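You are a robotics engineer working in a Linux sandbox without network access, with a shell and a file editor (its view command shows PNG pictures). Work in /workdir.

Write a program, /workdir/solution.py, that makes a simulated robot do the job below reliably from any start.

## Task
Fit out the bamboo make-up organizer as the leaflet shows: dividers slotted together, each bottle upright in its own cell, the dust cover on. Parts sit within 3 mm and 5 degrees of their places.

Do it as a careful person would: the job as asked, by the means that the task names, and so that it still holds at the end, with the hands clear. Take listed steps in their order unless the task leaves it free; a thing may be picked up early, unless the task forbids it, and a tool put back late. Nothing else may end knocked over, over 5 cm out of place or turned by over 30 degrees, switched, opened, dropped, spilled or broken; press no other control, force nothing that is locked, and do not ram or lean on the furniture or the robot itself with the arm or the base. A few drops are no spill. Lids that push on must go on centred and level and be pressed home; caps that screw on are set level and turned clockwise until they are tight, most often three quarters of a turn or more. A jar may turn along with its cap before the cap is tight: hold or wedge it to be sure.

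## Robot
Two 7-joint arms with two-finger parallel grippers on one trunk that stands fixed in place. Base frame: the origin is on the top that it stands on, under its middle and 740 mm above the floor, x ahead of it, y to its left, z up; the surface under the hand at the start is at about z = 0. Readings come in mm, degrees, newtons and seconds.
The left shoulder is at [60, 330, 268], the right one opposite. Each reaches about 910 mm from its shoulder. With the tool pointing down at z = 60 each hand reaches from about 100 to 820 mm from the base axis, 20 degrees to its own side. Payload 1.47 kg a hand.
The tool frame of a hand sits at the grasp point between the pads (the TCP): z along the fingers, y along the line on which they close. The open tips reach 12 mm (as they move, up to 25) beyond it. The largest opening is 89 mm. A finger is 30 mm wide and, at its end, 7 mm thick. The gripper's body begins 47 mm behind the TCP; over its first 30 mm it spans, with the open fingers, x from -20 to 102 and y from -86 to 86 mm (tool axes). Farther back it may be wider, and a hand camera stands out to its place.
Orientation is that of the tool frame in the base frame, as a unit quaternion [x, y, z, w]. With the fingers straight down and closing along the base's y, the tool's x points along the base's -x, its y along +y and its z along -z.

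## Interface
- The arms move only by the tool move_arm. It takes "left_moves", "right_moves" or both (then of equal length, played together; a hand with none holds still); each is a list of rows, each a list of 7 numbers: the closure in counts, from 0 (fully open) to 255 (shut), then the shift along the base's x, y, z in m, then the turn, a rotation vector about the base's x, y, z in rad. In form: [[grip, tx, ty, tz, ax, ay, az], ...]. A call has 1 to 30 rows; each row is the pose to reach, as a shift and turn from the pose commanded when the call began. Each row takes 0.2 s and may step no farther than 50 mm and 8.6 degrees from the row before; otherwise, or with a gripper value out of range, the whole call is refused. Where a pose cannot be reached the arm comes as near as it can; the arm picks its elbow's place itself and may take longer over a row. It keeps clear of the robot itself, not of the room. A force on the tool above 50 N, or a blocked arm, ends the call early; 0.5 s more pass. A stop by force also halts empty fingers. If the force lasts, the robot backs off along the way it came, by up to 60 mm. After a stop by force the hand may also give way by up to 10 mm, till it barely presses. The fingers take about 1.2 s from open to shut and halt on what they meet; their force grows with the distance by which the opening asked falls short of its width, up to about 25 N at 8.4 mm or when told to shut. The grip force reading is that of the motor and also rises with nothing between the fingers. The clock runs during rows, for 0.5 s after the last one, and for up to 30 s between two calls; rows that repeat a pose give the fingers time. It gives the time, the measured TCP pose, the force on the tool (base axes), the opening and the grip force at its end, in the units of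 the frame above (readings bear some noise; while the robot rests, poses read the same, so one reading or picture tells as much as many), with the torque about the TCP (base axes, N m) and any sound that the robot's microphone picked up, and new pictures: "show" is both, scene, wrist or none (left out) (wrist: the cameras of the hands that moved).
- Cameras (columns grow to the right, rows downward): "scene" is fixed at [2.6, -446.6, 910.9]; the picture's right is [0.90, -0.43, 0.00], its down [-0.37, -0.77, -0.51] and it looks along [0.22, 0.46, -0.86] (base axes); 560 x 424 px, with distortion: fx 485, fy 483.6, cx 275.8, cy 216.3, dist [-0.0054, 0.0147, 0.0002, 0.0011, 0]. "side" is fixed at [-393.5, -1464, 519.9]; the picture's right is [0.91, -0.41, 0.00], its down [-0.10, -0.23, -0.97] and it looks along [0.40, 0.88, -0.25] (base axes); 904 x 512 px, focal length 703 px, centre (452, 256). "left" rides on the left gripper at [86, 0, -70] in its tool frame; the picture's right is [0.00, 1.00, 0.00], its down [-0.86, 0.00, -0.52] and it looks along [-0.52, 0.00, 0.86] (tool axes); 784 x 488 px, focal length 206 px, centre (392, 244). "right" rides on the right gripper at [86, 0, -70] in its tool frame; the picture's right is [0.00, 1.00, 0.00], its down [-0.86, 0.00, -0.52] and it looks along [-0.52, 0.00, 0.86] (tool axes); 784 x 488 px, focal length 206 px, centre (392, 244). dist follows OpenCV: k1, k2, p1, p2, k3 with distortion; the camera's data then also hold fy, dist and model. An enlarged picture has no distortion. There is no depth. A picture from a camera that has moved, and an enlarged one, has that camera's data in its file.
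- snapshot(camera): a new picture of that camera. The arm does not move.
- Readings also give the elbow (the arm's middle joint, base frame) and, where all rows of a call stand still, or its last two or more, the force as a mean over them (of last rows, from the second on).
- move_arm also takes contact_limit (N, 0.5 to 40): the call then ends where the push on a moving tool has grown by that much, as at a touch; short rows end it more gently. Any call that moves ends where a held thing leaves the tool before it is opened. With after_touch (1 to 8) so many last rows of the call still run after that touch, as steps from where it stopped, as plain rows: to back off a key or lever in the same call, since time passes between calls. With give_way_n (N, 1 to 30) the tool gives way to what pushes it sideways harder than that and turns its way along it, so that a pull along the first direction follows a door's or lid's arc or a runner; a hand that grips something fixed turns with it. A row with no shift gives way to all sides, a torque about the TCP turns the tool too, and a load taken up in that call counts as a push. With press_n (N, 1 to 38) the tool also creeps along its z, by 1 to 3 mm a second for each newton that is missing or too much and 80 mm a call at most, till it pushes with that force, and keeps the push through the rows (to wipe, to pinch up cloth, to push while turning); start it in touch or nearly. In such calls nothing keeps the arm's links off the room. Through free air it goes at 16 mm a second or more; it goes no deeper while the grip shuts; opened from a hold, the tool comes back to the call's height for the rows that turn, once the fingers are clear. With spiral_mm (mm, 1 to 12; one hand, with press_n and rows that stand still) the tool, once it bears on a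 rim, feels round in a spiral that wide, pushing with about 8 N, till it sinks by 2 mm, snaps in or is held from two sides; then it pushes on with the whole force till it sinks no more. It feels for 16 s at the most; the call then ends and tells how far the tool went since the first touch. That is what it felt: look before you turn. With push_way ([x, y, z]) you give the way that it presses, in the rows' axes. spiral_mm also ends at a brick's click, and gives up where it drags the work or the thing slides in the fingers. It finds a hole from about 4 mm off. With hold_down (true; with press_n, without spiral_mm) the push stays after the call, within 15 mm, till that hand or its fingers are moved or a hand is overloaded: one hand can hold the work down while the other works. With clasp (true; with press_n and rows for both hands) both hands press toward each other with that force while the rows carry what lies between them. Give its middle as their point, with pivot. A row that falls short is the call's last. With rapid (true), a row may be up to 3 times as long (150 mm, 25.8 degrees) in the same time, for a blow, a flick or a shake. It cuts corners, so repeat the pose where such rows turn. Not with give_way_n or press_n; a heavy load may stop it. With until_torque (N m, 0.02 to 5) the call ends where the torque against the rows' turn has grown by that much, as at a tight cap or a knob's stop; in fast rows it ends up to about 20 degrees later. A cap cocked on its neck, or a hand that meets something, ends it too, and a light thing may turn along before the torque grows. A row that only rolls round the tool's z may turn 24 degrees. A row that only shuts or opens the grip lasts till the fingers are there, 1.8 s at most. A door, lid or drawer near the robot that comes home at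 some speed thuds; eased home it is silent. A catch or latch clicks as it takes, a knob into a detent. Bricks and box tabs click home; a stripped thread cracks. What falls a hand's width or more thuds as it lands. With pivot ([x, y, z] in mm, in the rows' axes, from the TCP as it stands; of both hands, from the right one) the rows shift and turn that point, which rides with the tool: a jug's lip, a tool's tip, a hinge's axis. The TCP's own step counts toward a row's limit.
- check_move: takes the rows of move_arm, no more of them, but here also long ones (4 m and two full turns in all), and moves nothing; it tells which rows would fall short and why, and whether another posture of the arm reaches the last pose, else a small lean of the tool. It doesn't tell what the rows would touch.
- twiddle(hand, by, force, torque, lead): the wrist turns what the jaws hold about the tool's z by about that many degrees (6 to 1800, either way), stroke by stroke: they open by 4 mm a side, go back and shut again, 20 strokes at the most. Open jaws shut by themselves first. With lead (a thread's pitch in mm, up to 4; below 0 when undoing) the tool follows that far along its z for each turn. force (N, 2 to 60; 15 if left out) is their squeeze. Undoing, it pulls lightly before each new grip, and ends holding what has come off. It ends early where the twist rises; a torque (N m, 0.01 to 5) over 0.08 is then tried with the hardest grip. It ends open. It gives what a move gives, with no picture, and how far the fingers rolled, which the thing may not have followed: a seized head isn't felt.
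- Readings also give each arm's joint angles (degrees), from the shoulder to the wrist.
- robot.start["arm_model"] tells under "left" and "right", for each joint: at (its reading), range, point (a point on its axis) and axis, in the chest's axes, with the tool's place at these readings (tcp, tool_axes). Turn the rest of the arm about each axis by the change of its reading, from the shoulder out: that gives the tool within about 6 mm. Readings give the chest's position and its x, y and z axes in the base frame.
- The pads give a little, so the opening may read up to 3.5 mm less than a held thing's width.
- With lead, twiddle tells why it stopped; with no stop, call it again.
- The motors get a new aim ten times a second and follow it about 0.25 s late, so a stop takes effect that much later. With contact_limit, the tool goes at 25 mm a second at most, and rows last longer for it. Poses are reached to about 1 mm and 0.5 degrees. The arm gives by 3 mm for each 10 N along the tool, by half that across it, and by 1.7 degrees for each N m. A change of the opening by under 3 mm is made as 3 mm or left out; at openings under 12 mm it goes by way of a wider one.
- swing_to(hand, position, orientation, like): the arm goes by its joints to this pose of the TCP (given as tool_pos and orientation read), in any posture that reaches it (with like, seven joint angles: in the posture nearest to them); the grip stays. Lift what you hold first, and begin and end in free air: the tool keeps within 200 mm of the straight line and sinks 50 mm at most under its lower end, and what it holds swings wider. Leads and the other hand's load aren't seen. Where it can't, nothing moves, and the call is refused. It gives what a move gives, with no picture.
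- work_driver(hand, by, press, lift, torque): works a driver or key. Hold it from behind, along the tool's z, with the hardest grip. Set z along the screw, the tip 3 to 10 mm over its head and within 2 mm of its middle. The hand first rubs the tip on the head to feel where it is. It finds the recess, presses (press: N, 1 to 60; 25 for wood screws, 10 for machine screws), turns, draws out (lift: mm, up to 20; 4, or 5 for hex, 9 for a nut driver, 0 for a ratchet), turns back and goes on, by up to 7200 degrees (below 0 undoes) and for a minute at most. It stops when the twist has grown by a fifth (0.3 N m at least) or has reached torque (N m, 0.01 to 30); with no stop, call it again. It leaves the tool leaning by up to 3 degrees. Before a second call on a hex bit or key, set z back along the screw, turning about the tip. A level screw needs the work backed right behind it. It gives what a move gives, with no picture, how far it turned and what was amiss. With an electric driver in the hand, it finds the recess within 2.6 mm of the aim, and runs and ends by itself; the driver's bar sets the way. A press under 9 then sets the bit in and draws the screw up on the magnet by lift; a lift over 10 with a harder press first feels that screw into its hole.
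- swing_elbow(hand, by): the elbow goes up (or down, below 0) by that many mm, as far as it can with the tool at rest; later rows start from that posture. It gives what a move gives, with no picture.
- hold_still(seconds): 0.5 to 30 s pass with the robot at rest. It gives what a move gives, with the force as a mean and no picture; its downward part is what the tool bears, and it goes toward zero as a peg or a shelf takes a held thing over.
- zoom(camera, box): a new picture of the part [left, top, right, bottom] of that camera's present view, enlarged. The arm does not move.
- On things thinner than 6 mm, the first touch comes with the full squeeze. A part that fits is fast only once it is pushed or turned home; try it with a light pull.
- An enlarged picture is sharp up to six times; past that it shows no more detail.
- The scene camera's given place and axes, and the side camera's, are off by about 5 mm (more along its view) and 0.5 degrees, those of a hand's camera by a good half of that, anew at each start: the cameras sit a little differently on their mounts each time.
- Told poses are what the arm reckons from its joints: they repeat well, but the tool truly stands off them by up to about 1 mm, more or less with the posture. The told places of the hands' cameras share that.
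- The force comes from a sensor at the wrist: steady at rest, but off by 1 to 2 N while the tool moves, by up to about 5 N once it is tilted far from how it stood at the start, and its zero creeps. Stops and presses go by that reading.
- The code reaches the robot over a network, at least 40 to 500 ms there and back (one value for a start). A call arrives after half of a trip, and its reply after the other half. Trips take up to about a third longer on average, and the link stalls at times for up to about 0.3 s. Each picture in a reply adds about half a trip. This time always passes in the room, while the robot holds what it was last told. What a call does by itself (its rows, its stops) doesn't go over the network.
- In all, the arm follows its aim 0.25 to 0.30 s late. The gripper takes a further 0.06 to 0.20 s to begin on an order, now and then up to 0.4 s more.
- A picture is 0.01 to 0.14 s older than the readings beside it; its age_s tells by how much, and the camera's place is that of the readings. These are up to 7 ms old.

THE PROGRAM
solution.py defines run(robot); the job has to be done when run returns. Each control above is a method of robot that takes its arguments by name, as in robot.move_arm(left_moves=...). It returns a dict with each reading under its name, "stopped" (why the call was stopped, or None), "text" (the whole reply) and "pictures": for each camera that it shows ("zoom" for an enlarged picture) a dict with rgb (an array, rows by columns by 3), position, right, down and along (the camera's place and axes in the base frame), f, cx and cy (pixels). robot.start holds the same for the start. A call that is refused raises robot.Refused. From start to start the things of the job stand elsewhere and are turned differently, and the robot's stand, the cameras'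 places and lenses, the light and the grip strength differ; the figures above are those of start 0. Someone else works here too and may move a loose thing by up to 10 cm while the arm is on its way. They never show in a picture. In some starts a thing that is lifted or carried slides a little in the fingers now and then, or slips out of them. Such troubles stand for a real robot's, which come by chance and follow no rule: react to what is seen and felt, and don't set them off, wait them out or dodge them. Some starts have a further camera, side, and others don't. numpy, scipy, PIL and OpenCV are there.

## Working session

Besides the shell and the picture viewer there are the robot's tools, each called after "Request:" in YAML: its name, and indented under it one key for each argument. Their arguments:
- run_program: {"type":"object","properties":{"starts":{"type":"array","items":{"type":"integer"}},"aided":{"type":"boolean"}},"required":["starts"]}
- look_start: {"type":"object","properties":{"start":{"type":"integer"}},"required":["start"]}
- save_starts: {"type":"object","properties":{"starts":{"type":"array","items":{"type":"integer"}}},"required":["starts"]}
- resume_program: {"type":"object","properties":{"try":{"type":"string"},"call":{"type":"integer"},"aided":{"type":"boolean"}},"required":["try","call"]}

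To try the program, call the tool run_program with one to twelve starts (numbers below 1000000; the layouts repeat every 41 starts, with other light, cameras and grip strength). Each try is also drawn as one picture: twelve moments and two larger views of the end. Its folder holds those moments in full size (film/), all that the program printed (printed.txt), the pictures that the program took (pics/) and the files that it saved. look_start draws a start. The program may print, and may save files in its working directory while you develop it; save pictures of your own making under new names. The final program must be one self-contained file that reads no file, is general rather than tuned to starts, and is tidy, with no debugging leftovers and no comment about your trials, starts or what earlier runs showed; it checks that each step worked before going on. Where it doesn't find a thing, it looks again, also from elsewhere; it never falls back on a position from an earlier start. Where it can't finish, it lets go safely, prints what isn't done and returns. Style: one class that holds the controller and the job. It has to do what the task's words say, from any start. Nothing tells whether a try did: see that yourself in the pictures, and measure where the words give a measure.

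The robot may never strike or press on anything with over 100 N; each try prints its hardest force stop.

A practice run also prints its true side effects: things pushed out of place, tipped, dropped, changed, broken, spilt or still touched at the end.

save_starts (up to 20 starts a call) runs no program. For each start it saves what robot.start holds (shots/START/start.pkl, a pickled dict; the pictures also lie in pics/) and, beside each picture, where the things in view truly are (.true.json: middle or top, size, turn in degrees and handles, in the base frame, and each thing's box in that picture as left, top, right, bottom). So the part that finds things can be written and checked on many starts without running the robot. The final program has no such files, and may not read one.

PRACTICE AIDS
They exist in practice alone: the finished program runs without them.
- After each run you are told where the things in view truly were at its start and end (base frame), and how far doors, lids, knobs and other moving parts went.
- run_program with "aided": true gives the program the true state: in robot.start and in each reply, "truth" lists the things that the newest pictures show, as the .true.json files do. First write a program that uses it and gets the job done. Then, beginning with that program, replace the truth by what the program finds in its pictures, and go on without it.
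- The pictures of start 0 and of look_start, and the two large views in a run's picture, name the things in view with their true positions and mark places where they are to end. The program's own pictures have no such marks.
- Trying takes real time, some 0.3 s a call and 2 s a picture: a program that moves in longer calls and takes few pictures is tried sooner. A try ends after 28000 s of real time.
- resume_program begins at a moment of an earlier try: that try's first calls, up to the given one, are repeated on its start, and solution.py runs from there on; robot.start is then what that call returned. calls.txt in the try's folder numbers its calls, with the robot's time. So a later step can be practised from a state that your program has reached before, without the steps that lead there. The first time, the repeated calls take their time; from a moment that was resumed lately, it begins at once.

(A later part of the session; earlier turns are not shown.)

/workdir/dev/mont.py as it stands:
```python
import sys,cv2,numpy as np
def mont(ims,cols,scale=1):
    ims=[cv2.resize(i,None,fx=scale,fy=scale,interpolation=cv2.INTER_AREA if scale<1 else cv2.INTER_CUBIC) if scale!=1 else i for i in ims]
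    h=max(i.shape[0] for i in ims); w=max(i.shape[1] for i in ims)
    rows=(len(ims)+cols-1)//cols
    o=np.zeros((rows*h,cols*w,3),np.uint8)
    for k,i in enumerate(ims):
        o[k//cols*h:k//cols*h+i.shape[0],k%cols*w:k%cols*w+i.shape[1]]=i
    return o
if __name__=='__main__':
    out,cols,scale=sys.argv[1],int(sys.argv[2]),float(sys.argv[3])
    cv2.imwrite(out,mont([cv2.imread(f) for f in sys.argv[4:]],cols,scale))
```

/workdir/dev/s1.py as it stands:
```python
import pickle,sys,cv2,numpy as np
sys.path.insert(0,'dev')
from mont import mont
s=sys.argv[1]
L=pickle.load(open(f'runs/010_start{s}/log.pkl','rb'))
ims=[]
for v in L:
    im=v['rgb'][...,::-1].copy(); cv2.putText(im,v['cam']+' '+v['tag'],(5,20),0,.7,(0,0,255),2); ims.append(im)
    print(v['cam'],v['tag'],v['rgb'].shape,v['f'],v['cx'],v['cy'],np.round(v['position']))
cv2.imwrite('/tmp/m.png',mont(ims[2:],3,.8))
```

View /tmp/m.png

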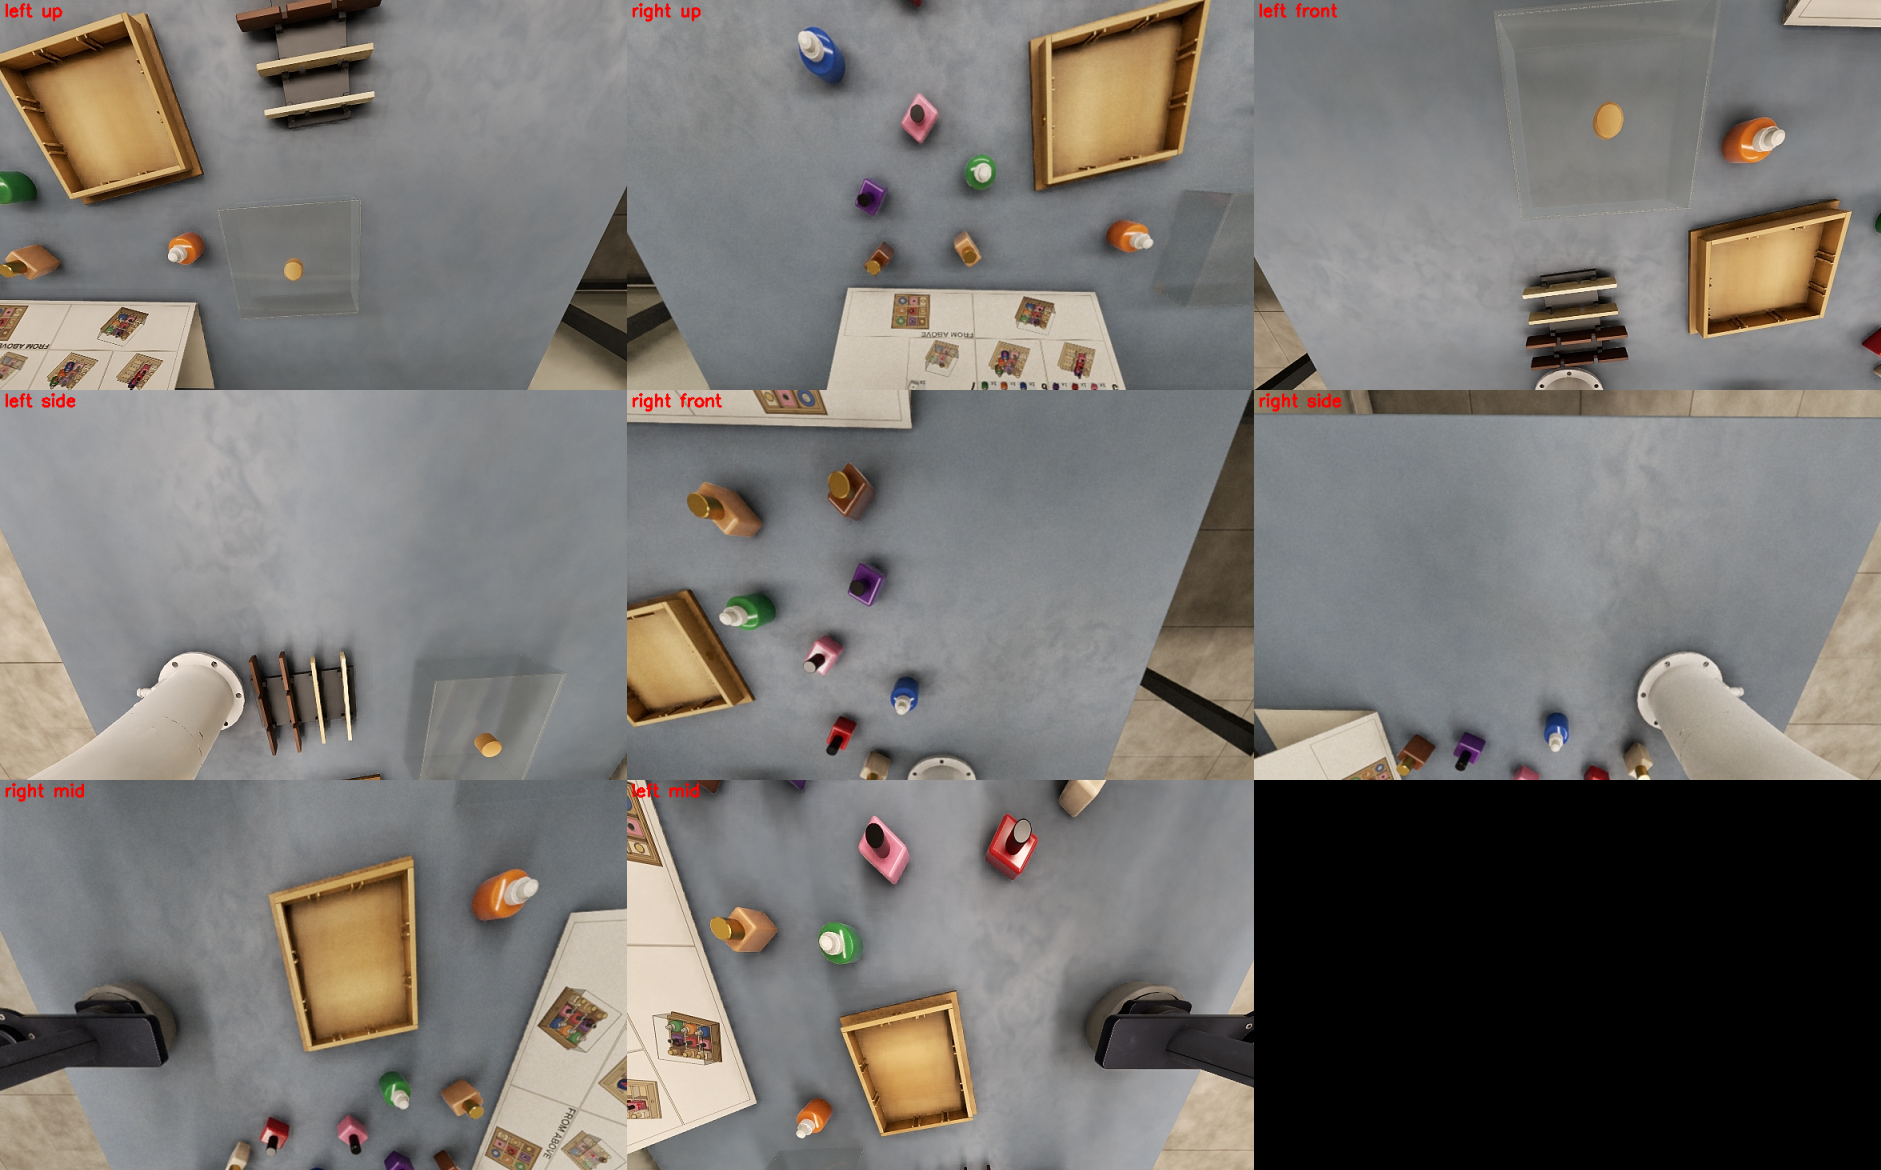

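```bash
cd /workdir; python3 dev/s1.py 26 >/dev/null; cp /tmp/m.png /tmp/m26.png; python3 dev/s1.py 36 > /dev/null; cp /tmp/m.png /tmp/m36.png
```

```text
(no output)
```

View /tmp/m26.png

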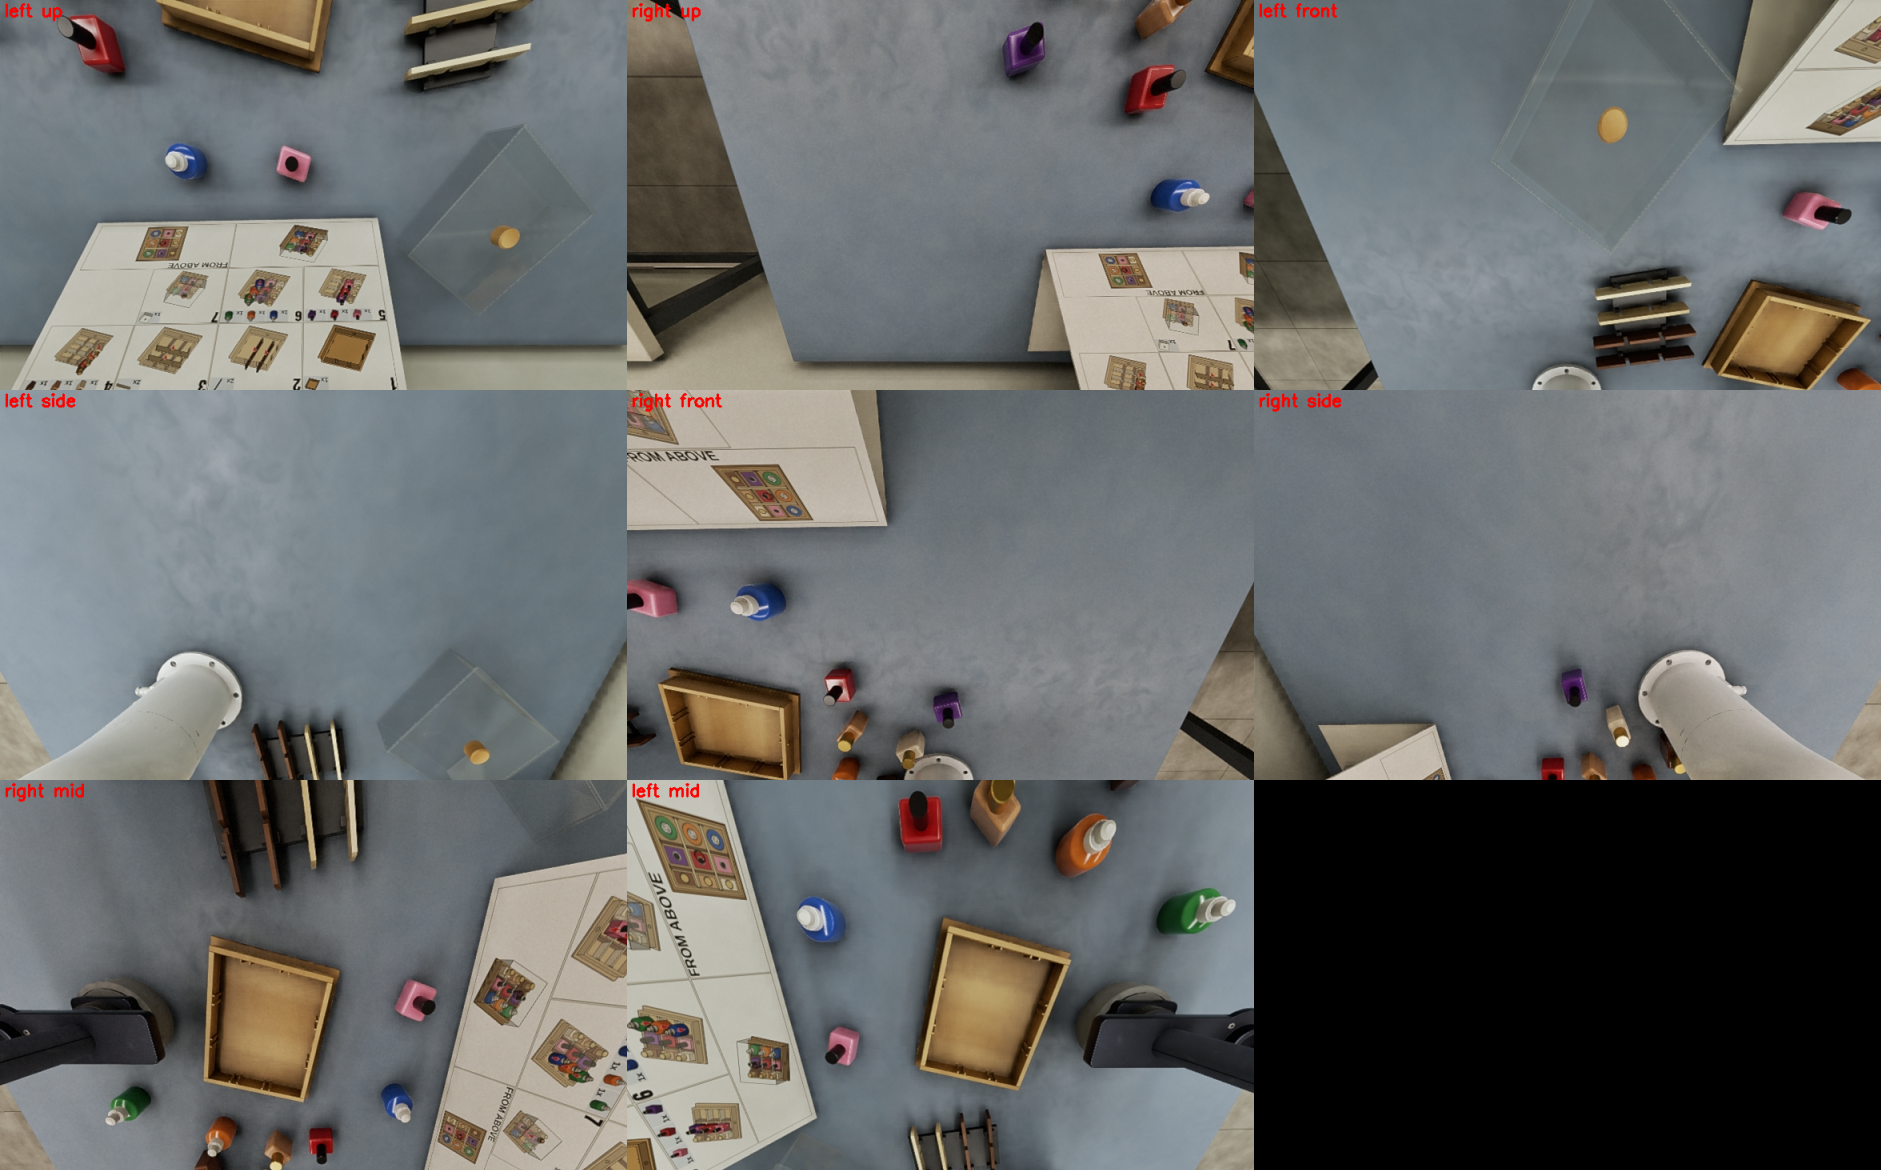

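View /tmp/m36.png

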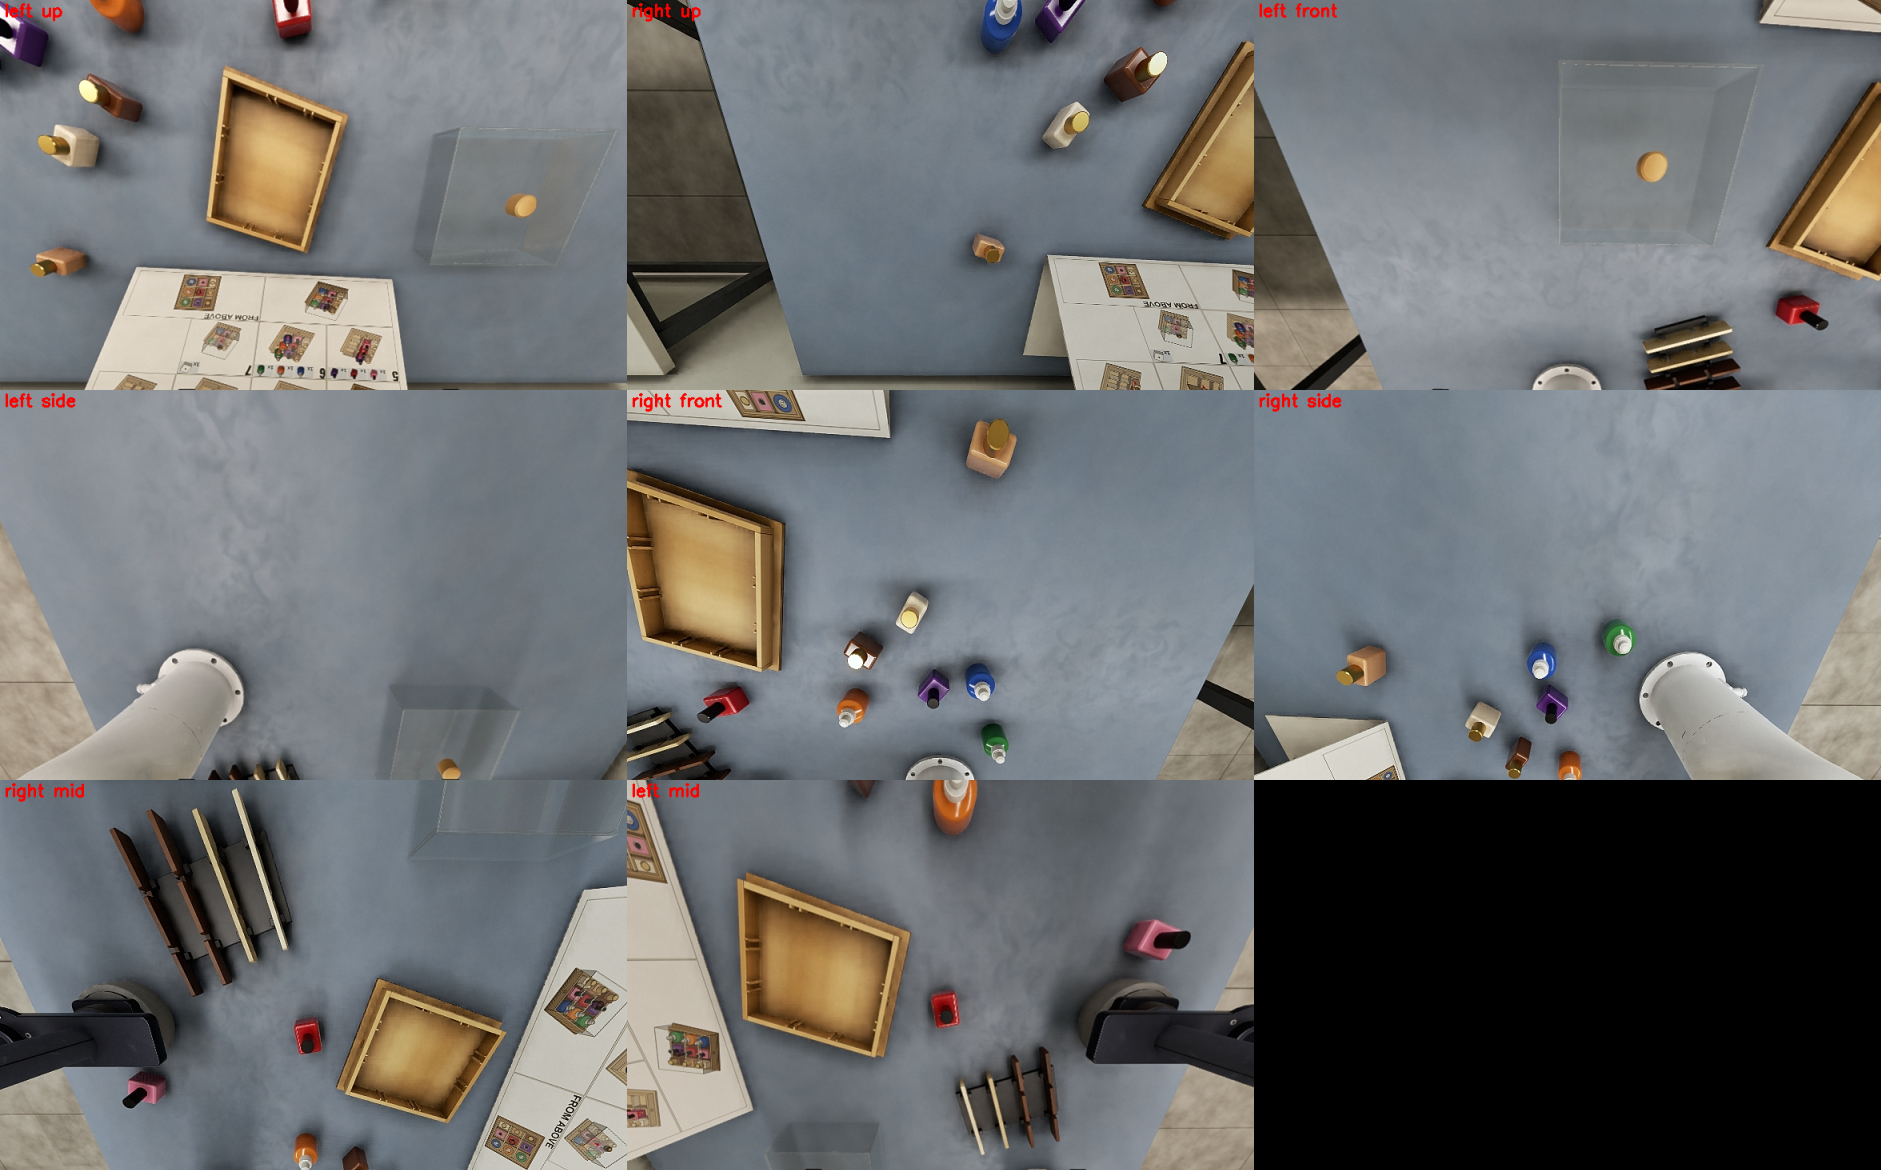

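```bash
cd /workdir; python3 - <<'E'
import pickle,numpy as np
T=pickle.load(open('dev/truth.pkl','rb'))
for s in range(40):
    d={}
    for t in T[s]: d.setdefault(t['name'],t)
    f=lambda n:(' %4d %4d %4d |'%(*d[n]['centre'][:2],d[n]['yaw']) if n in d else '                |')
    dv=[t for t in T[s] if 'divider' in t['name'] and 'holder' not in t['name']]
    c=np.mean([t['centre'] for t in dv],0)
    print('%2d'%s,f('bamboo organizer'),' %4d %4d %4d %d|'%(c[0],c[1],dv[0]['yaw'],len(dv)),f('clear dust cover'),f('organizer leaflet'))
print(set(t['name'] for s in T for t in T[s]))
E
python3 - <<'E'
import pickle,sys,cv2,numpy as np
sys.path.insert(0,'/workdir/dev')
from mont import mont
ims=[]
for s in (12,26,36):
    L=pickle.load(open(f'/workdir/runs/010_start{s}/log.pkl','rb'))
    ims+=[v['rgb'][...,::-1] for v in L[:2]]
for s in (22,):
    r=pickle.load(open(f'/workdir/shots/{s}/start.pkl','rb'))
    ims+=[r['pictures'][h]['rgb'][...,::-1] for h in('left','right')]
    print(r['left_tool_pos'],r['right_tool_pos'])
cv2.imwrite('/tmp/m.png',mont(ims,4,.6))
E
```

```text
 0   439   53  101 |   193  185  -81 4|   527  297   59 |                 |
 1   223   43  -93 |   266  234  -95 4|   573  305   77 |   691 -103  -87 |
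 2   218  112  141 |   400  363  -63 4|   627  404 -119 |                 |
 3   358   27   13 |   361  272 -116 4|   625  304   -5 |   690  -64  -89 |
 4   334   34 -177 |   285  251 -106 4|   507  365 -175 |                 |
 5   471  -99   -6 |   262   94 -127 4|   566  190  173 |                 |
 6   252  180  -99 |   231  414 -116 4|   491  408   96 |   671   96  -91 |
 7   375   -8  167 |   251  197  -84 4|   559  232  -89 |                 |
 8   327   -3  107 |   214  218 -116 4|   478  311    0 |                 |
 9   310   90   -7 |   338  333  -99 4|   548  388  150 |   644  -12  -91 |
10   478   26   12 |   207  155  -88 4|   496  318    0 |                 |
11   226  -46 -160 |   301  203  -70 4|   539  226  -63 |                 |
12   285   66   12 |   213  322  -83 4|   449  298    4 |   628  -90  -91 |
13   284   -6 -137 |   232  262  -79 4|   503  280  -85 |                 |
14   216   23  -89 |   266  256  -70 4|   540  319 -100 |                 |
15   356 -147 -172 |   194  153  -62 4|   494  212   88 |   664 -209  -91 |
16   249   37  -92 |   272  240  -59 4|   517  267  -73 |                 |
17   352  127  104 |   320  379  -85 4|   550  456   54 |   656  102  -96 |
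18   227  134   73 |   248  364  -78 4|   489  388  -90 |   674   -5  -88 |
19   371   41  -84 |   256  228  -98 4|   568  306   35 |                 |
20   357  141  -84 |   236  355 -112 4|   435  537  162 |   688   19  -91 |
21   294  130  -88 |   263  364  -59 4|   509  426  -54 |   664   10  -86 |
22   361 -145   47 |   109 -106  -48 4|   332  171  114 |   658   26  -47 |
23   319  144  -99 |   232  340  -73 4|   491  365   79 |   694   40  -90 |
24   381  -72   17 |   279  170  -97 4|   505  208  -79 |   701 -142  -90 |
25   280   20  -89 |    89  147  -92 4|   403  377  101 |   589 -129  -91 |
26   177  -11  -13 |   211  215  -81 4|   446  289   54 |   537  -60  -89 |
27   373  161 -146 |   284  436 -114 4|   511  478 -105 |                 |
28   359   15  151 |   291  269 -126 4|   544  323 -122 |   679 -113  -88 |
29   210   14  133 |   282  325  -86 4|   500  362  -32 |                 |
30   304 -132  -90 |   178  129 -125 4|   534  187   85 |   695 -165  -90 |
31   298  -14  -86 |   228  259  -86 4|   603  320  -85 |   667  -52  -82 |
32   349  105  -75 |   237  348  -70 4|   477  342   -8 |   698  -25  -90 |
33   366  -85  -85 |   225  144  -66 4|   478  136    5 |                 |
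34   278  -28  -90 |   291  196  -94 4|   431  410  -85 |   613   -6  -90 |
35   361  -21  -62 |   272  235 -101 4|   563  251  -74 |                 |
36   385  -50 -107 |   132  126  -72 4|   416  252   -1 |   625  -75  -93 |
37   328  150   -4 |   234  370  -95 4|   481  417  -10 |                 |
38   283  -15  -86 |   175  188  -57 4|   473  264 -148 |   648 -144  -91 |
39   361  164 -165 |   261  428  -82 4|   499  415   10 |                 |
{'bamboo organizer', 'brown foundation bottle', 'blue serum bottle', 'cream foundation bottle', 'pink nail lacquer bottle', 'green serum bottle', 'red nail lacquer bottle', 'clear dust cover', 'short cream divider', 'divider holder', 'beige foundation bottle', 'long brown divider', 'organizer leaflet', 'purple nail lacquer bottle', 'orange serum bottle'}
[388.1, -53.5, 298.7] [398.4, -516.0, 350.5]
```

View /tmp/m.png

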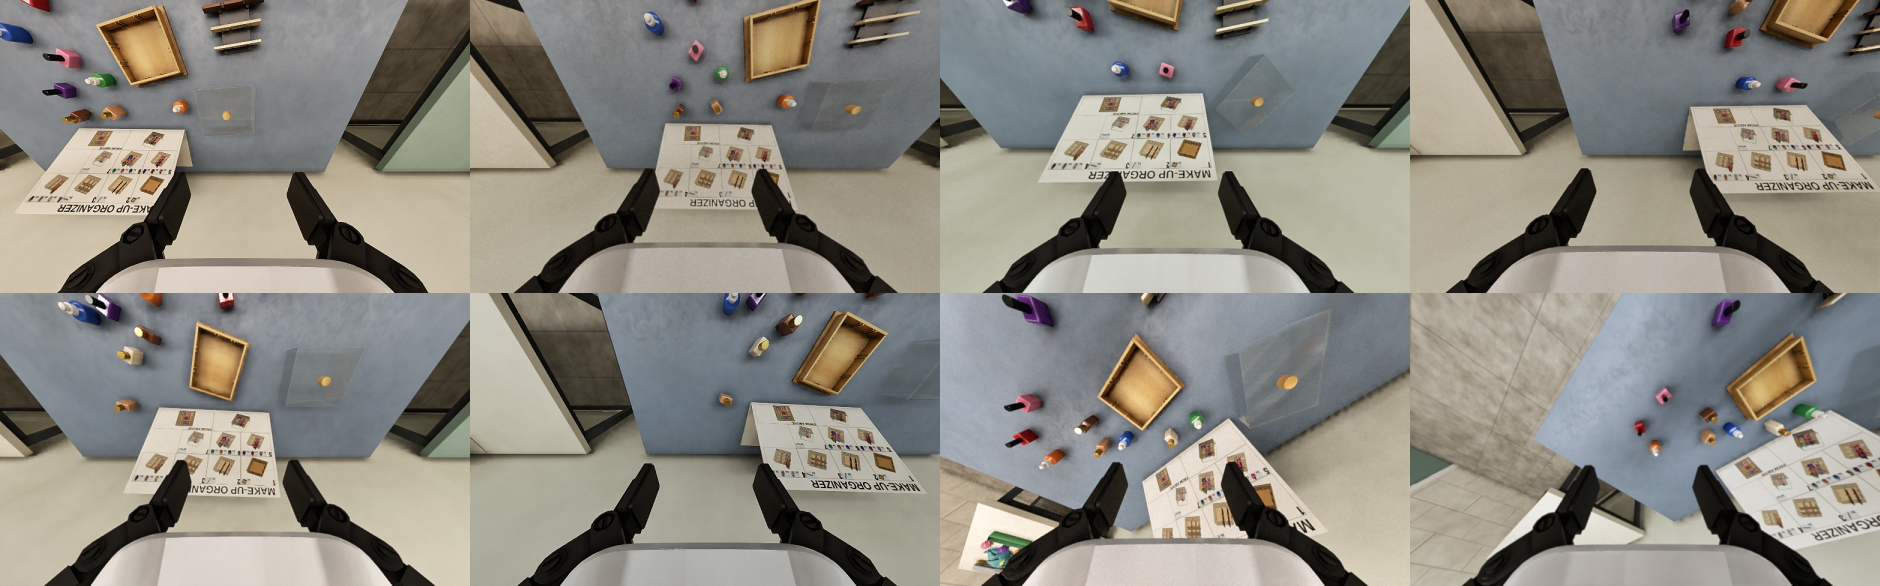

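```bash
cd /workdir; mkdir -p dev/src; cat > dev/src/a_geometry.py <<'E'
"""Fits out the bamboo make-up organizer: dividers, bottles and dust cover, in the leaflet's order.

Lengths are in mm and angles in degrees. A pose is a 4 x 4 matrix in the base frame. Each thing has a shape made
of convex solids, which serves to find it in the hand cameras' pictures and to keep the hands clear of it.
"""
import itertools
from types import SimpleNamespace as Record

import cv2
import numpy as np
from numpy.linalg import inv, norm
from scipy.spatial import ConvexHull
from scipy.spatial.transform import Rotation


# ---------------------------------------------------------------- poses

def frame(place, axes=np.eye(3)):
    pose = np.eye(4)
    pose[:3, :3], pose[:3, 3] = axes, place
    return pose


def spin(axis, angle):
    return frame((0, 0, 0), Rotation.from_euler(axis, angle, degrees=True).as_matrix())


def level(x, y, yaw=0.0, z=0.0):
    return frame((x, y, z)) @ spin('z', yaw)


def twist(step):
    """The pose for a shift followed by a rotation vector."""
    return frame(step[:3], Rotation.from_rotvec(step[3:], degrees=True).as_matrix())


def untwist(pose):
    return np.r_[pose[:3, 3], Rotation.from_matrix(pose[:3, :3]).as_rotvec(degrees=True)]


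def carry(pose, points):
    return np.asarray(points, float) @ pose[:3, :3].T + pose[:3, 3]


def wrap(angle, period=360):
    return (angle + period / 2) % period - period / 2


def bearing(vector):
    return np.degrees(np.arctan2(vector[1], vector[0]))


def yaw_of(pose):
    return bearing(pose[:2, 0])


def unit(angle):
    return np.array([np.cos(np.radians(angle)), np.sin(np.radians(angle)), 0.0])


# ---------------------------------------------------------------- shapes

def block(xs, ys, zs):
    return np.array(list(itertools.product(xs, ys, zs)), float)


def turned(*profile):
    """Corners of a round solid, given as (radius, height) pairs."""
    return np.array([r * unit(a) + (0, 0, z) for r, z in profile for a in range(0, 360, 9)])


def rounded(x, y, z, radius):
    """Corners of a box with rounded edges that stands on the origin."""
    ball = np.array([np.cos(np.radians(b)) * unit(a) + (0, 0, np.sin(np.radians(b)))
                     for a in range(0, 91, 30) for b in range(0, 91, 30)])
    corner = np.array([x, y, z]) / 2 - radius + radius * ball
    return np.vstack([corner * signs for signs in block((-1, 1), (-1, 1), (-1, 1))]) + (0, 0, z / 2)


def shape(*solids, pitch=2.5):
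    """Face planes, edge samples and skin samples of convex solids, each given as (paint, corners)."""
    planes, edges, skin, paints = [], [], [], []
    rng = np.random.default_rng(0)
    for paint, corners in solids:
        hull = ConvexHull(corners)
        planes.append(np.unique(hull.equations.round(5), axis=0))
        for i, (triangle, normal) in enumerate(zip(hull.simplices, hull.equations[:, :3])):
            for k, j in enumerate(hull.neighbors[i]):
                other = hull.equations[j, :3]
                if j > i and normal @ other < 0.9999:
                    a, b = corners[np.delete(triangle, k)]
                    length = norm(b - a)
                    count = max(1, round(length / pitch))
                    edges += [np.r_[a + (b - a) * (n + 0.5) / count, (b - a) / length, normal, other, length / count]
                              for n in range(count)]
        triangles = corners[hull.simplices]
        area = norm(np.cross(triangles[:, 1] - triangles[:, 0], triangles[:, 2] - triangles[:, 0]), axis=1) / 2
        count = int(np.clip(area.sum() / (2 * pitch) ** 2, 8, 400))
        picks = np.searchsorted(area.cumsum(), (np.arange(count) + 0.5) / count * area.sum())
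        spots = np.einsum('nk,nkd->nd', rng.dirichlet((1, 1, 1), count), triangles[picks])
        skin.append(np.c_[spots, hull.equations[picks, :3]])
        paints += [paint] * count
    corners = np.vstack([c for _, c in solids])
    middle = (corners.min(0) + corners.max(0)) / 2
    return Record(planes=planes, edges=np.array(edges), skin=np.vstack(skin), paints=np.array(paints),
                  corners=corners[ConvexHull(corners).vertices], middle=middle,
                  radius=norm(corners - middle, axis=1).max())


def blocked(points, eye, body, grow):
    """Which of the points the body hides from the eye, with its solids grown by so much."""
    back = inv(body.pose)
    points, eye = carry(back, points), carry(back, eye)
    rays = eye - points
    along = np.clip(((body.shape.middle - points) * rays).sum(1) / (rays * rays).sum(1), 0, 1)
    near = np.flatnonzero(norm(points + along[:, None] * rays - body.shape.middle, axis=1)
                          < body.shape.radius + 2 * abs(grow))
    hidden = np.zeros(len(points), bool)
    for planes in body.shape.planes if len(near) else ():
        a = points[near] @ planes[:, :3].T + planes[:, 3] - grow
        b = planes[:, :3] @ eye + planes[:, 3] - grow
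        t = a / np.where(a == b, 1e-9, a - b)
        enter = np.where(a > 0, np.where(b > 0, 2, t), 0).max(1)
        leave = np.where((a <= 0) & (b > 0), t, 1).min(1)
        hidden[near[enter < leave]] = True
    return hidden

E
cat > dev/src/b_things.py <<'E'

# ---------------------------------------------------------------- the organizer and its parts

FLOOR, RIM = 8.0, 38.0
LONG_SLOTS, SHORT_SLOTS = (-30.5, 14.5), (-26.5, 26.5)
CELL_ROWS = (-53.0, 0.0, 53.0)
RACK_ROWS = (-60.0, -20.0, 20.0, 60.0)


def tray_shape():
    solids = [block((-79, 79), (-91, 91), (0, FLOOR))]
    for s in (-1, 1):
        solids += [block((s * 65, s * 71), (-83, 83), (FLOOR, RIM)), block((-71, 71), (s * 77, s * 83), (FLOOR, RIM))]
    return shape(*[('wood', c) for c in solids])


def divider_shape(paint, length, notches, notched_on_top):
    """A divider that stands on the origin: a whole half, and a half in three pieces between the notches."""
    end = length / 2
    whole, cut = ((0, 4, 15), (15, 26, 30)) if notched_on_top else ((15, 26, 30), (0, 4, 15))

    def piece(left, right, heights):
        outline = []
        for z in heights:
            outer = z in (0, 30)
            outline += [(x - s * outer * (2 if abs(x) == end else 1.2), y, z)
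                        for x, s in ((left, -1), (right, 1)) for y in (-2.5, 2.5)]
        return paint, np.array(outline, float)

    a, b = notches
    return shape(piece(-end, end, whole), piece(-end, a - 3, cut), piece(a + 3, b - 3, cut), piece(b + 3, end, cut))


def bottle_shape(kind, colour):
    if kind == 'serum':
        return shape((colour, turned((17.5, 0), (19.5, 2), (19.5, 41), (17, 46), (11, 49))),
                     ('white', turned((10, 49), (10, 62))), ('white', turned((6, 62), (6, 74), (3.5, 77))))
    if kind == 'lacquer':
        return shape((colour, rounded(31, 39, 36, 4)), ('black', turned((8, 36), (8, 70))))
    return shape((colour, rounded(24, 39, 50, 3.5)), ('gold', turned((9.5, 50), (9.5, 74))))


COLOURS = {'foundation': ('cream', 'beige', 'brown'), 'lacquer': ('pink', 'red', 'purple'),
           'serum': ('blue', 'orange', 'green')}
E
cat > dev/load.py <<'E'
import glob,pickle,numpy as np,cv2,sys
from types import SimpleNamespace as Record
def source(): return '\n'.join(open(f).read() for f in sorted(glob.glob('/workdir/dev/src/*.py')))
def module():
    import types
    m=types.ModuleType('sol'); open('/tmp/sol_cat.py','w').write(source()); exec(compile(source(),'/tmp/sol_cat.py','exec'),m.__dict__); return m
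TRUTH=pickle.load(open('/workdir/dev/truth.pkl','rb'))
SURVEY=(12,26,36,11,23,4,20,34,6,25)
np.set_printoptions(precision=2,suppress=True,linewidth=160)
E
cat > dev/c1.py <<'E'
import sys; sys.path.insert(0,'/workdir/dev')
from load import *
S=module(); globals().update(S.__dict__)
shapes={(k,c):bottle_shape(k,c) for k in COLOURS for c in COLOURS[k]}
tray=tray_shape(); lo=divider_shape('walnut',153,SHORT_SLOTS,True); sh=divider_shape('maple',129,LONG_SLOTS,False)
knob=shape(('knob',turned((12,87),(12,109))))
def things(s):
    out=[]
    for t in TRUTH[s]:
        n=t['name']; p=level(*t['centre'][:2],t['yaw'],t['foot_top_z'][0])
        w=n.split()
        if 'bottle' in n: out.append(Record(pose=p,shape=shapes[(w[-2],w[0])]))
        elif 'bamboo' in n: out.append(Record(pose=p,shape=tray))
        elif 'long' in n: out.append(Record(pose=p,shape=lo))
        elif 'short' in n: out.append(Record(pose=p,shape=sh))
        elif 'cover' in n: out.append(Record(pose=p,shape=knob))
    return out
def views():
    for s in SURVEY:
        for v in pickle.load(open(f'/workdir/runs/010_start{s}/log.pkl','rb'))[2:]: yield s,v,488
    for s in range(40):
        r=pickle.load(open(f'/workdir/shots/{s}/start.pkl','rb'))
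        for h in('left','right'): yield s,dict(r['pictures'][h],cam=h,tag='start'),270
D=[];TB=[]
for s,v,rows in views():
    T=things(s); C=np.array(v['position']); A=np.array([v['right'],v['down'],v['along']])
    def pix(P):
        q=(P-C)@A.T; uv=np.array([v['cx'],v['cy']])+v['f']*q[:,:2]/q[:,2:]
        ok=(q[:,2]>10)&(uv[:,0]>1)&(uv[:,0]<783)&(uv[:,1]>1)&(uv[:,1]<rows-1); return uv,ok
    G=block(np.arange(100,480,10),np.arange(-450,450,10),[0]); uv,ok=pix(G); uv=uv[ok].astype(int)
    tb=np.median(v['rgb'][uv[:,1],uv[:,0]],0); TB.append((s,v['cam'],v['tag'],tb))
    for t in T:
        P=carry(t.pose,t.shape.skin[:,:3]); N=t.shape.skin[:,3:]@t.pose[:3,:3].T
        d=C-P; d/=norm(d,axis=1)[:,None]; uv,ok=pix(P); w=(N*d).sum(1); ok&=w>.3
        for o in T: ok&=~blocked(P,C,o,-.2 if o is t else 3)
        for paint in set(t.shape.paints):
            m=ok&(t.shape.paints==paint)
            if m.sum()>6:
                c=v['rgb'][uv[m,1].astype(int),uv[m,0].astype(int)]
                D.append((s,v['cam'],v['tag'],paint,c,tb))
pickle.dump(D,open('/tmp/colours.pkl','wb'))
for s,c,t,tb in TB[:24]: print(s,c,t,tb, np.log(tb[0]/tb[1]).round(2),np.log(tb[2]/tb[1]).round(2))
a=np.array([t[3] for t in TB]); print(np.percentile(a,[0,5,50,95,100],axis=0)); print(np.percentile(np.log(a[:,[0,2]]/a[:,1:2]),[0,5,50,95,100],axis=0))
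E
time python3 dev/c1.py
```

```text
12 left up [123. 122. 116.] 0.01 -0.05
12 right up [127. 129. 128.] -0.02 -0.01
12 left front [135. 133. 131.] 0.01 -0.02
12 left side [130. 130. 130.] 0.0 0.0
12 right front [131. 132. 131.] -0.01 -0.01
12 right side [127. 131. 134.] -0.03 0.02
12 right mid [121. 119. 116.] 0.02 -0.03
12 left mid [139. 135. 131.] 0.03 -0.03
26 left up [109. 118. 123.] -0.08 0.04
26 right up [113.  118.  122.5] -0.04 0.04
26 left front [112. 120. 121.] -0.07 0.01
26 left side [104.  113.5 118. ] -0.09 0.04
26 right front [114. 115. 115.] -0.01 0.0
26 right side [109. 115. 119.] -0.05 0.03
26 right mid [100. 102.  99.] -0.02 -0.03
26 left mid [100. 105. 104.] -0.05 -0.01
36 left up [129. 133. 136.] -0.03 0.02
36 right up [111. 119. 125.] -0.07 0.05
36 left front [128. 133. 136.] -0.04 0.02
36 left side [117. 123. 129.] -0.05 0.05
36 right front [122. 130. 133.] -0.06 0.02
36 right side [115. 126. 136.] -0.09 0.08
36 right mid [107. 114. 118.] -0.06 0.03
36 left mid [109. 110. 111.] -0.01 0.01
[[ 93.    94.    93.  ]
 [103.95 108.95 107.  ]
 [120.   124.   127.  ]
 [140.05 145.05 145.05]
 [149.   155.   157.  ]]
[[-0.1  -0.09]
 [-0.08 -0.04]
 [-0.04  0.  ]
 [ 0.01  0.05]
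 [ 0.09  0.08]]
real	0m7.818s
user	0m7.009s
sys	0m0.361s
```

```bash
cd /workdir; cat > dev/c2.py <<'E'
import pickle,numpy as np,cv2
np.set_printoptions(precision=0,suppress=True,linewidth=160)
D=pickle.load(open('/tmp/colours.pkl','rb'))
def lab(c): return cv2.cvtColor((c[None]/255).astype(np.float32).clip(0,1),cv2.COLOR_RGB2Lab)[0]
im=np.full((1000,1900,3),255,np.uint8)
for mode in(0,1):
  print('mode',mode)
  for paint in sorted(set(d[3] for d in D)):
    M=[]
    for s,cam,tag,p,c,tb in D:
        if p!=paint: continue
        c=c*(124/tb.mean() if mode==0 else np.array([120,124,127])/tb)
        m=np.median(lab(c),0); M.append(m)
        col=tuple(int(x) for x in np.median(c,0)[::-1].clip(0,255))
        if mode==1:
            cv2.circle(im,(int(400+m[1]*7),int(500-m[2]*7)),3,col,-1)
            cv2.circle(im,(int(1000+((np.degrees(np.arctan2(m[2],m[1]))+30)%360)*5),int(1000-m[0]*10)),3,col,-1)
    M=np.array(M); h=np.degrees(np.arctan2(M[:,2],M[:,1])); C=np.hypot(M[:,1],M[:,2])
    q=[2,50,98]
    print('%8s %4d L'%(paint,len(M)),np.percentile(M[:,0],q),'C',np.percentile(C,q),'h',np.percentile(h,q),'C/(L+16)*100',np.percentile(C/(M[:,0]+16)*100,q))
cv2.imwrite('/tmp/m.png',im)
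E
python3 dev/c2.py
```

```text
mode 0
   beige  115 L [25. 43. 60.] C [18. 27. 36.] h [57. 63. 74.] C/(L+16)*100 [31. 46. 56.]
   black  307 L [ 2.  6. 34.] C [ 0.  3. 16.] h [-79.  29.  79.] C/(L+16)*100 [ 2. 14. 67.]
    blue  112 L [12. 22. 37.] C [21. 29. 40.] h [-77. -73. -70.] C/(L+16)*100 [55. 77. 95.]
   brown   89 L [10. 18. 41.] C [ 6. 17. 25.] h [39. 49. 60.] C/(L+16)*100 [13. 48. 65.]
   cream  116 L [37. 60. 80.] C [10. 17. 23.] h [68. 81. 90.] C/(L+16)*100 [13. 23. 30.]
    gold  270 L [22. 41. 87.] C [13. 30. 44.] h [62. 78. 97.] C/(L+16)*100 [18. 54. 72.]
   green  109 L [16. 31. 48.] C [18. 29. 42.] h [137. 143. 148.] C/(L+16)*100 [44. 63. 74.]
    knob   77 L [38. 51. 68.] C [28. 35. 43.] h [69. 76. 84.] C/(L+16)*100 [43. 52. 61.]
   maple  211 L [25. 59. 93.] C [ 6. 19. 28.] h [ 77.  87. 102.] C/(L+16)*100 [10. 24. 48.]
  orange   98 L [21. 38. 56.] C [27. 42. 61.] h [46. 53. 61.] C/(L+16)*100 [61. 79. 91.]
    pink  115 L [28. 44. 65.] C [19. 30. 36.] h [ 2. 10. 16.] C/(L+16)*100 [27. 50. 62.]
  purple  104 L [ 8. 18. 28.] C [10. 29. 38.] h [-51. -44. -38.] C/(L+16)*100 [ 40.  83. 104.]
     red  116 L [17. 27. 39.] C [23. 43. 60.] h [23. 30. 35.] C/(L+16)*100 [ 47. 104. 123.]
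  walnut  173 L [ 2. 29. 49.] C [ 1. 13. 25.] h [26. 54. 75.] C/(L+16)*100 [ 4. 32. 57.]
   white  280 L [55. 72. 87.] C [ 2.  8. 18.] h [-22.  86. 128.] C/(L+16)*100 [ 2.  9. 21.]
    wood  143 L [26. 40. 67.] C [26. 33. 38.] h [68. 73. 80.] C/(L+16)*100 [41. 57. 67.]
mode 1
   beige  115 L [25. 42. 60.] C [16. 27. 34.] h [57. 61. 70.] C/(L+16)*100 [30. 46. 53.]
   black  307 L [ 2.  5. 34.] C [ 1.  3. 17.] h [-74.  27.  71.] C/(L+16)*100 [ 2. 13. 64.]
    blue  112 L [12. 22. 37.] C [22. 30. 39.] h [-75. -72. -70.] C/(L+16)*100 [58. 81. 94.]
   brown   89 L [10. 18. 41.] C [ 6. 17. 24.] h [39. 47. 60.] C/(L+16)*100 [13. 48. 62.]
   cream  116 L [37. 59. 80.] C [10. 15. 20.] h [70. 78. 83.] C/(L+16)*100 [12. 22. 27.]
    gold  270 L [22. 41. 87.] C [14. 29. 42.] h [59. 77. 93.] C/(L+16)*100 [18. 54. 72.]
   green  109 L [16. 31. 48.] C [17. 29. 41.] h [138. 143. 149.] C/(L+16)*100 [42. 62. 72.]
    knob   77 L [38. 50. 67.] C [28. 34. 41.] h [70. 74. 83.] C/(L+16)*100 [41. 51. 60.]
   maple  211 L [24. 59. 92.] C [ 5. 18. 25.] h [77. 85. 97.] C/(L+16)*100 [ 7. 23. 46.]
  orange   98 L [21. 37. 55.] C [28. 42. 60.] h [46. 52. 61.] C/(L+16)*100 [62. 79. 90.]
    pink  115 L [27. 44. 65.] C [21. 31. 36.] h [-1.  8. 12.] C/(L+16)*100 [27. 51. 59.]
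  purple  104 L [ 8. 18. 27.] C [11. 29. 38.] h [-50. -44. -40.] C/(L+16)*100 [ 39.  86. 101.]
     red  116 L [17. 27. 39.] C [24. 43. 61.] h [23. 30. 34.] C/(L+16)*100 [ 48. 104. 121.]
  walnut  173 L [ 2. 29. 49.] C [ 2. 12. 25.] h [28. 53. 64.] C/(L+16)*100 [ 6. 31. 57.]
   white  280 L [55. 71. 86.] C [ 2.  7. 17.] h [ -5.  79. 105.] C/(L+16)*100 [ 3.  8. 21.]
    wood  143 L [25. 40. 66.] C [26. 32. 36.] h [68. 72. 79.] C/(L+16)*100 [41. 56. 67.]
```

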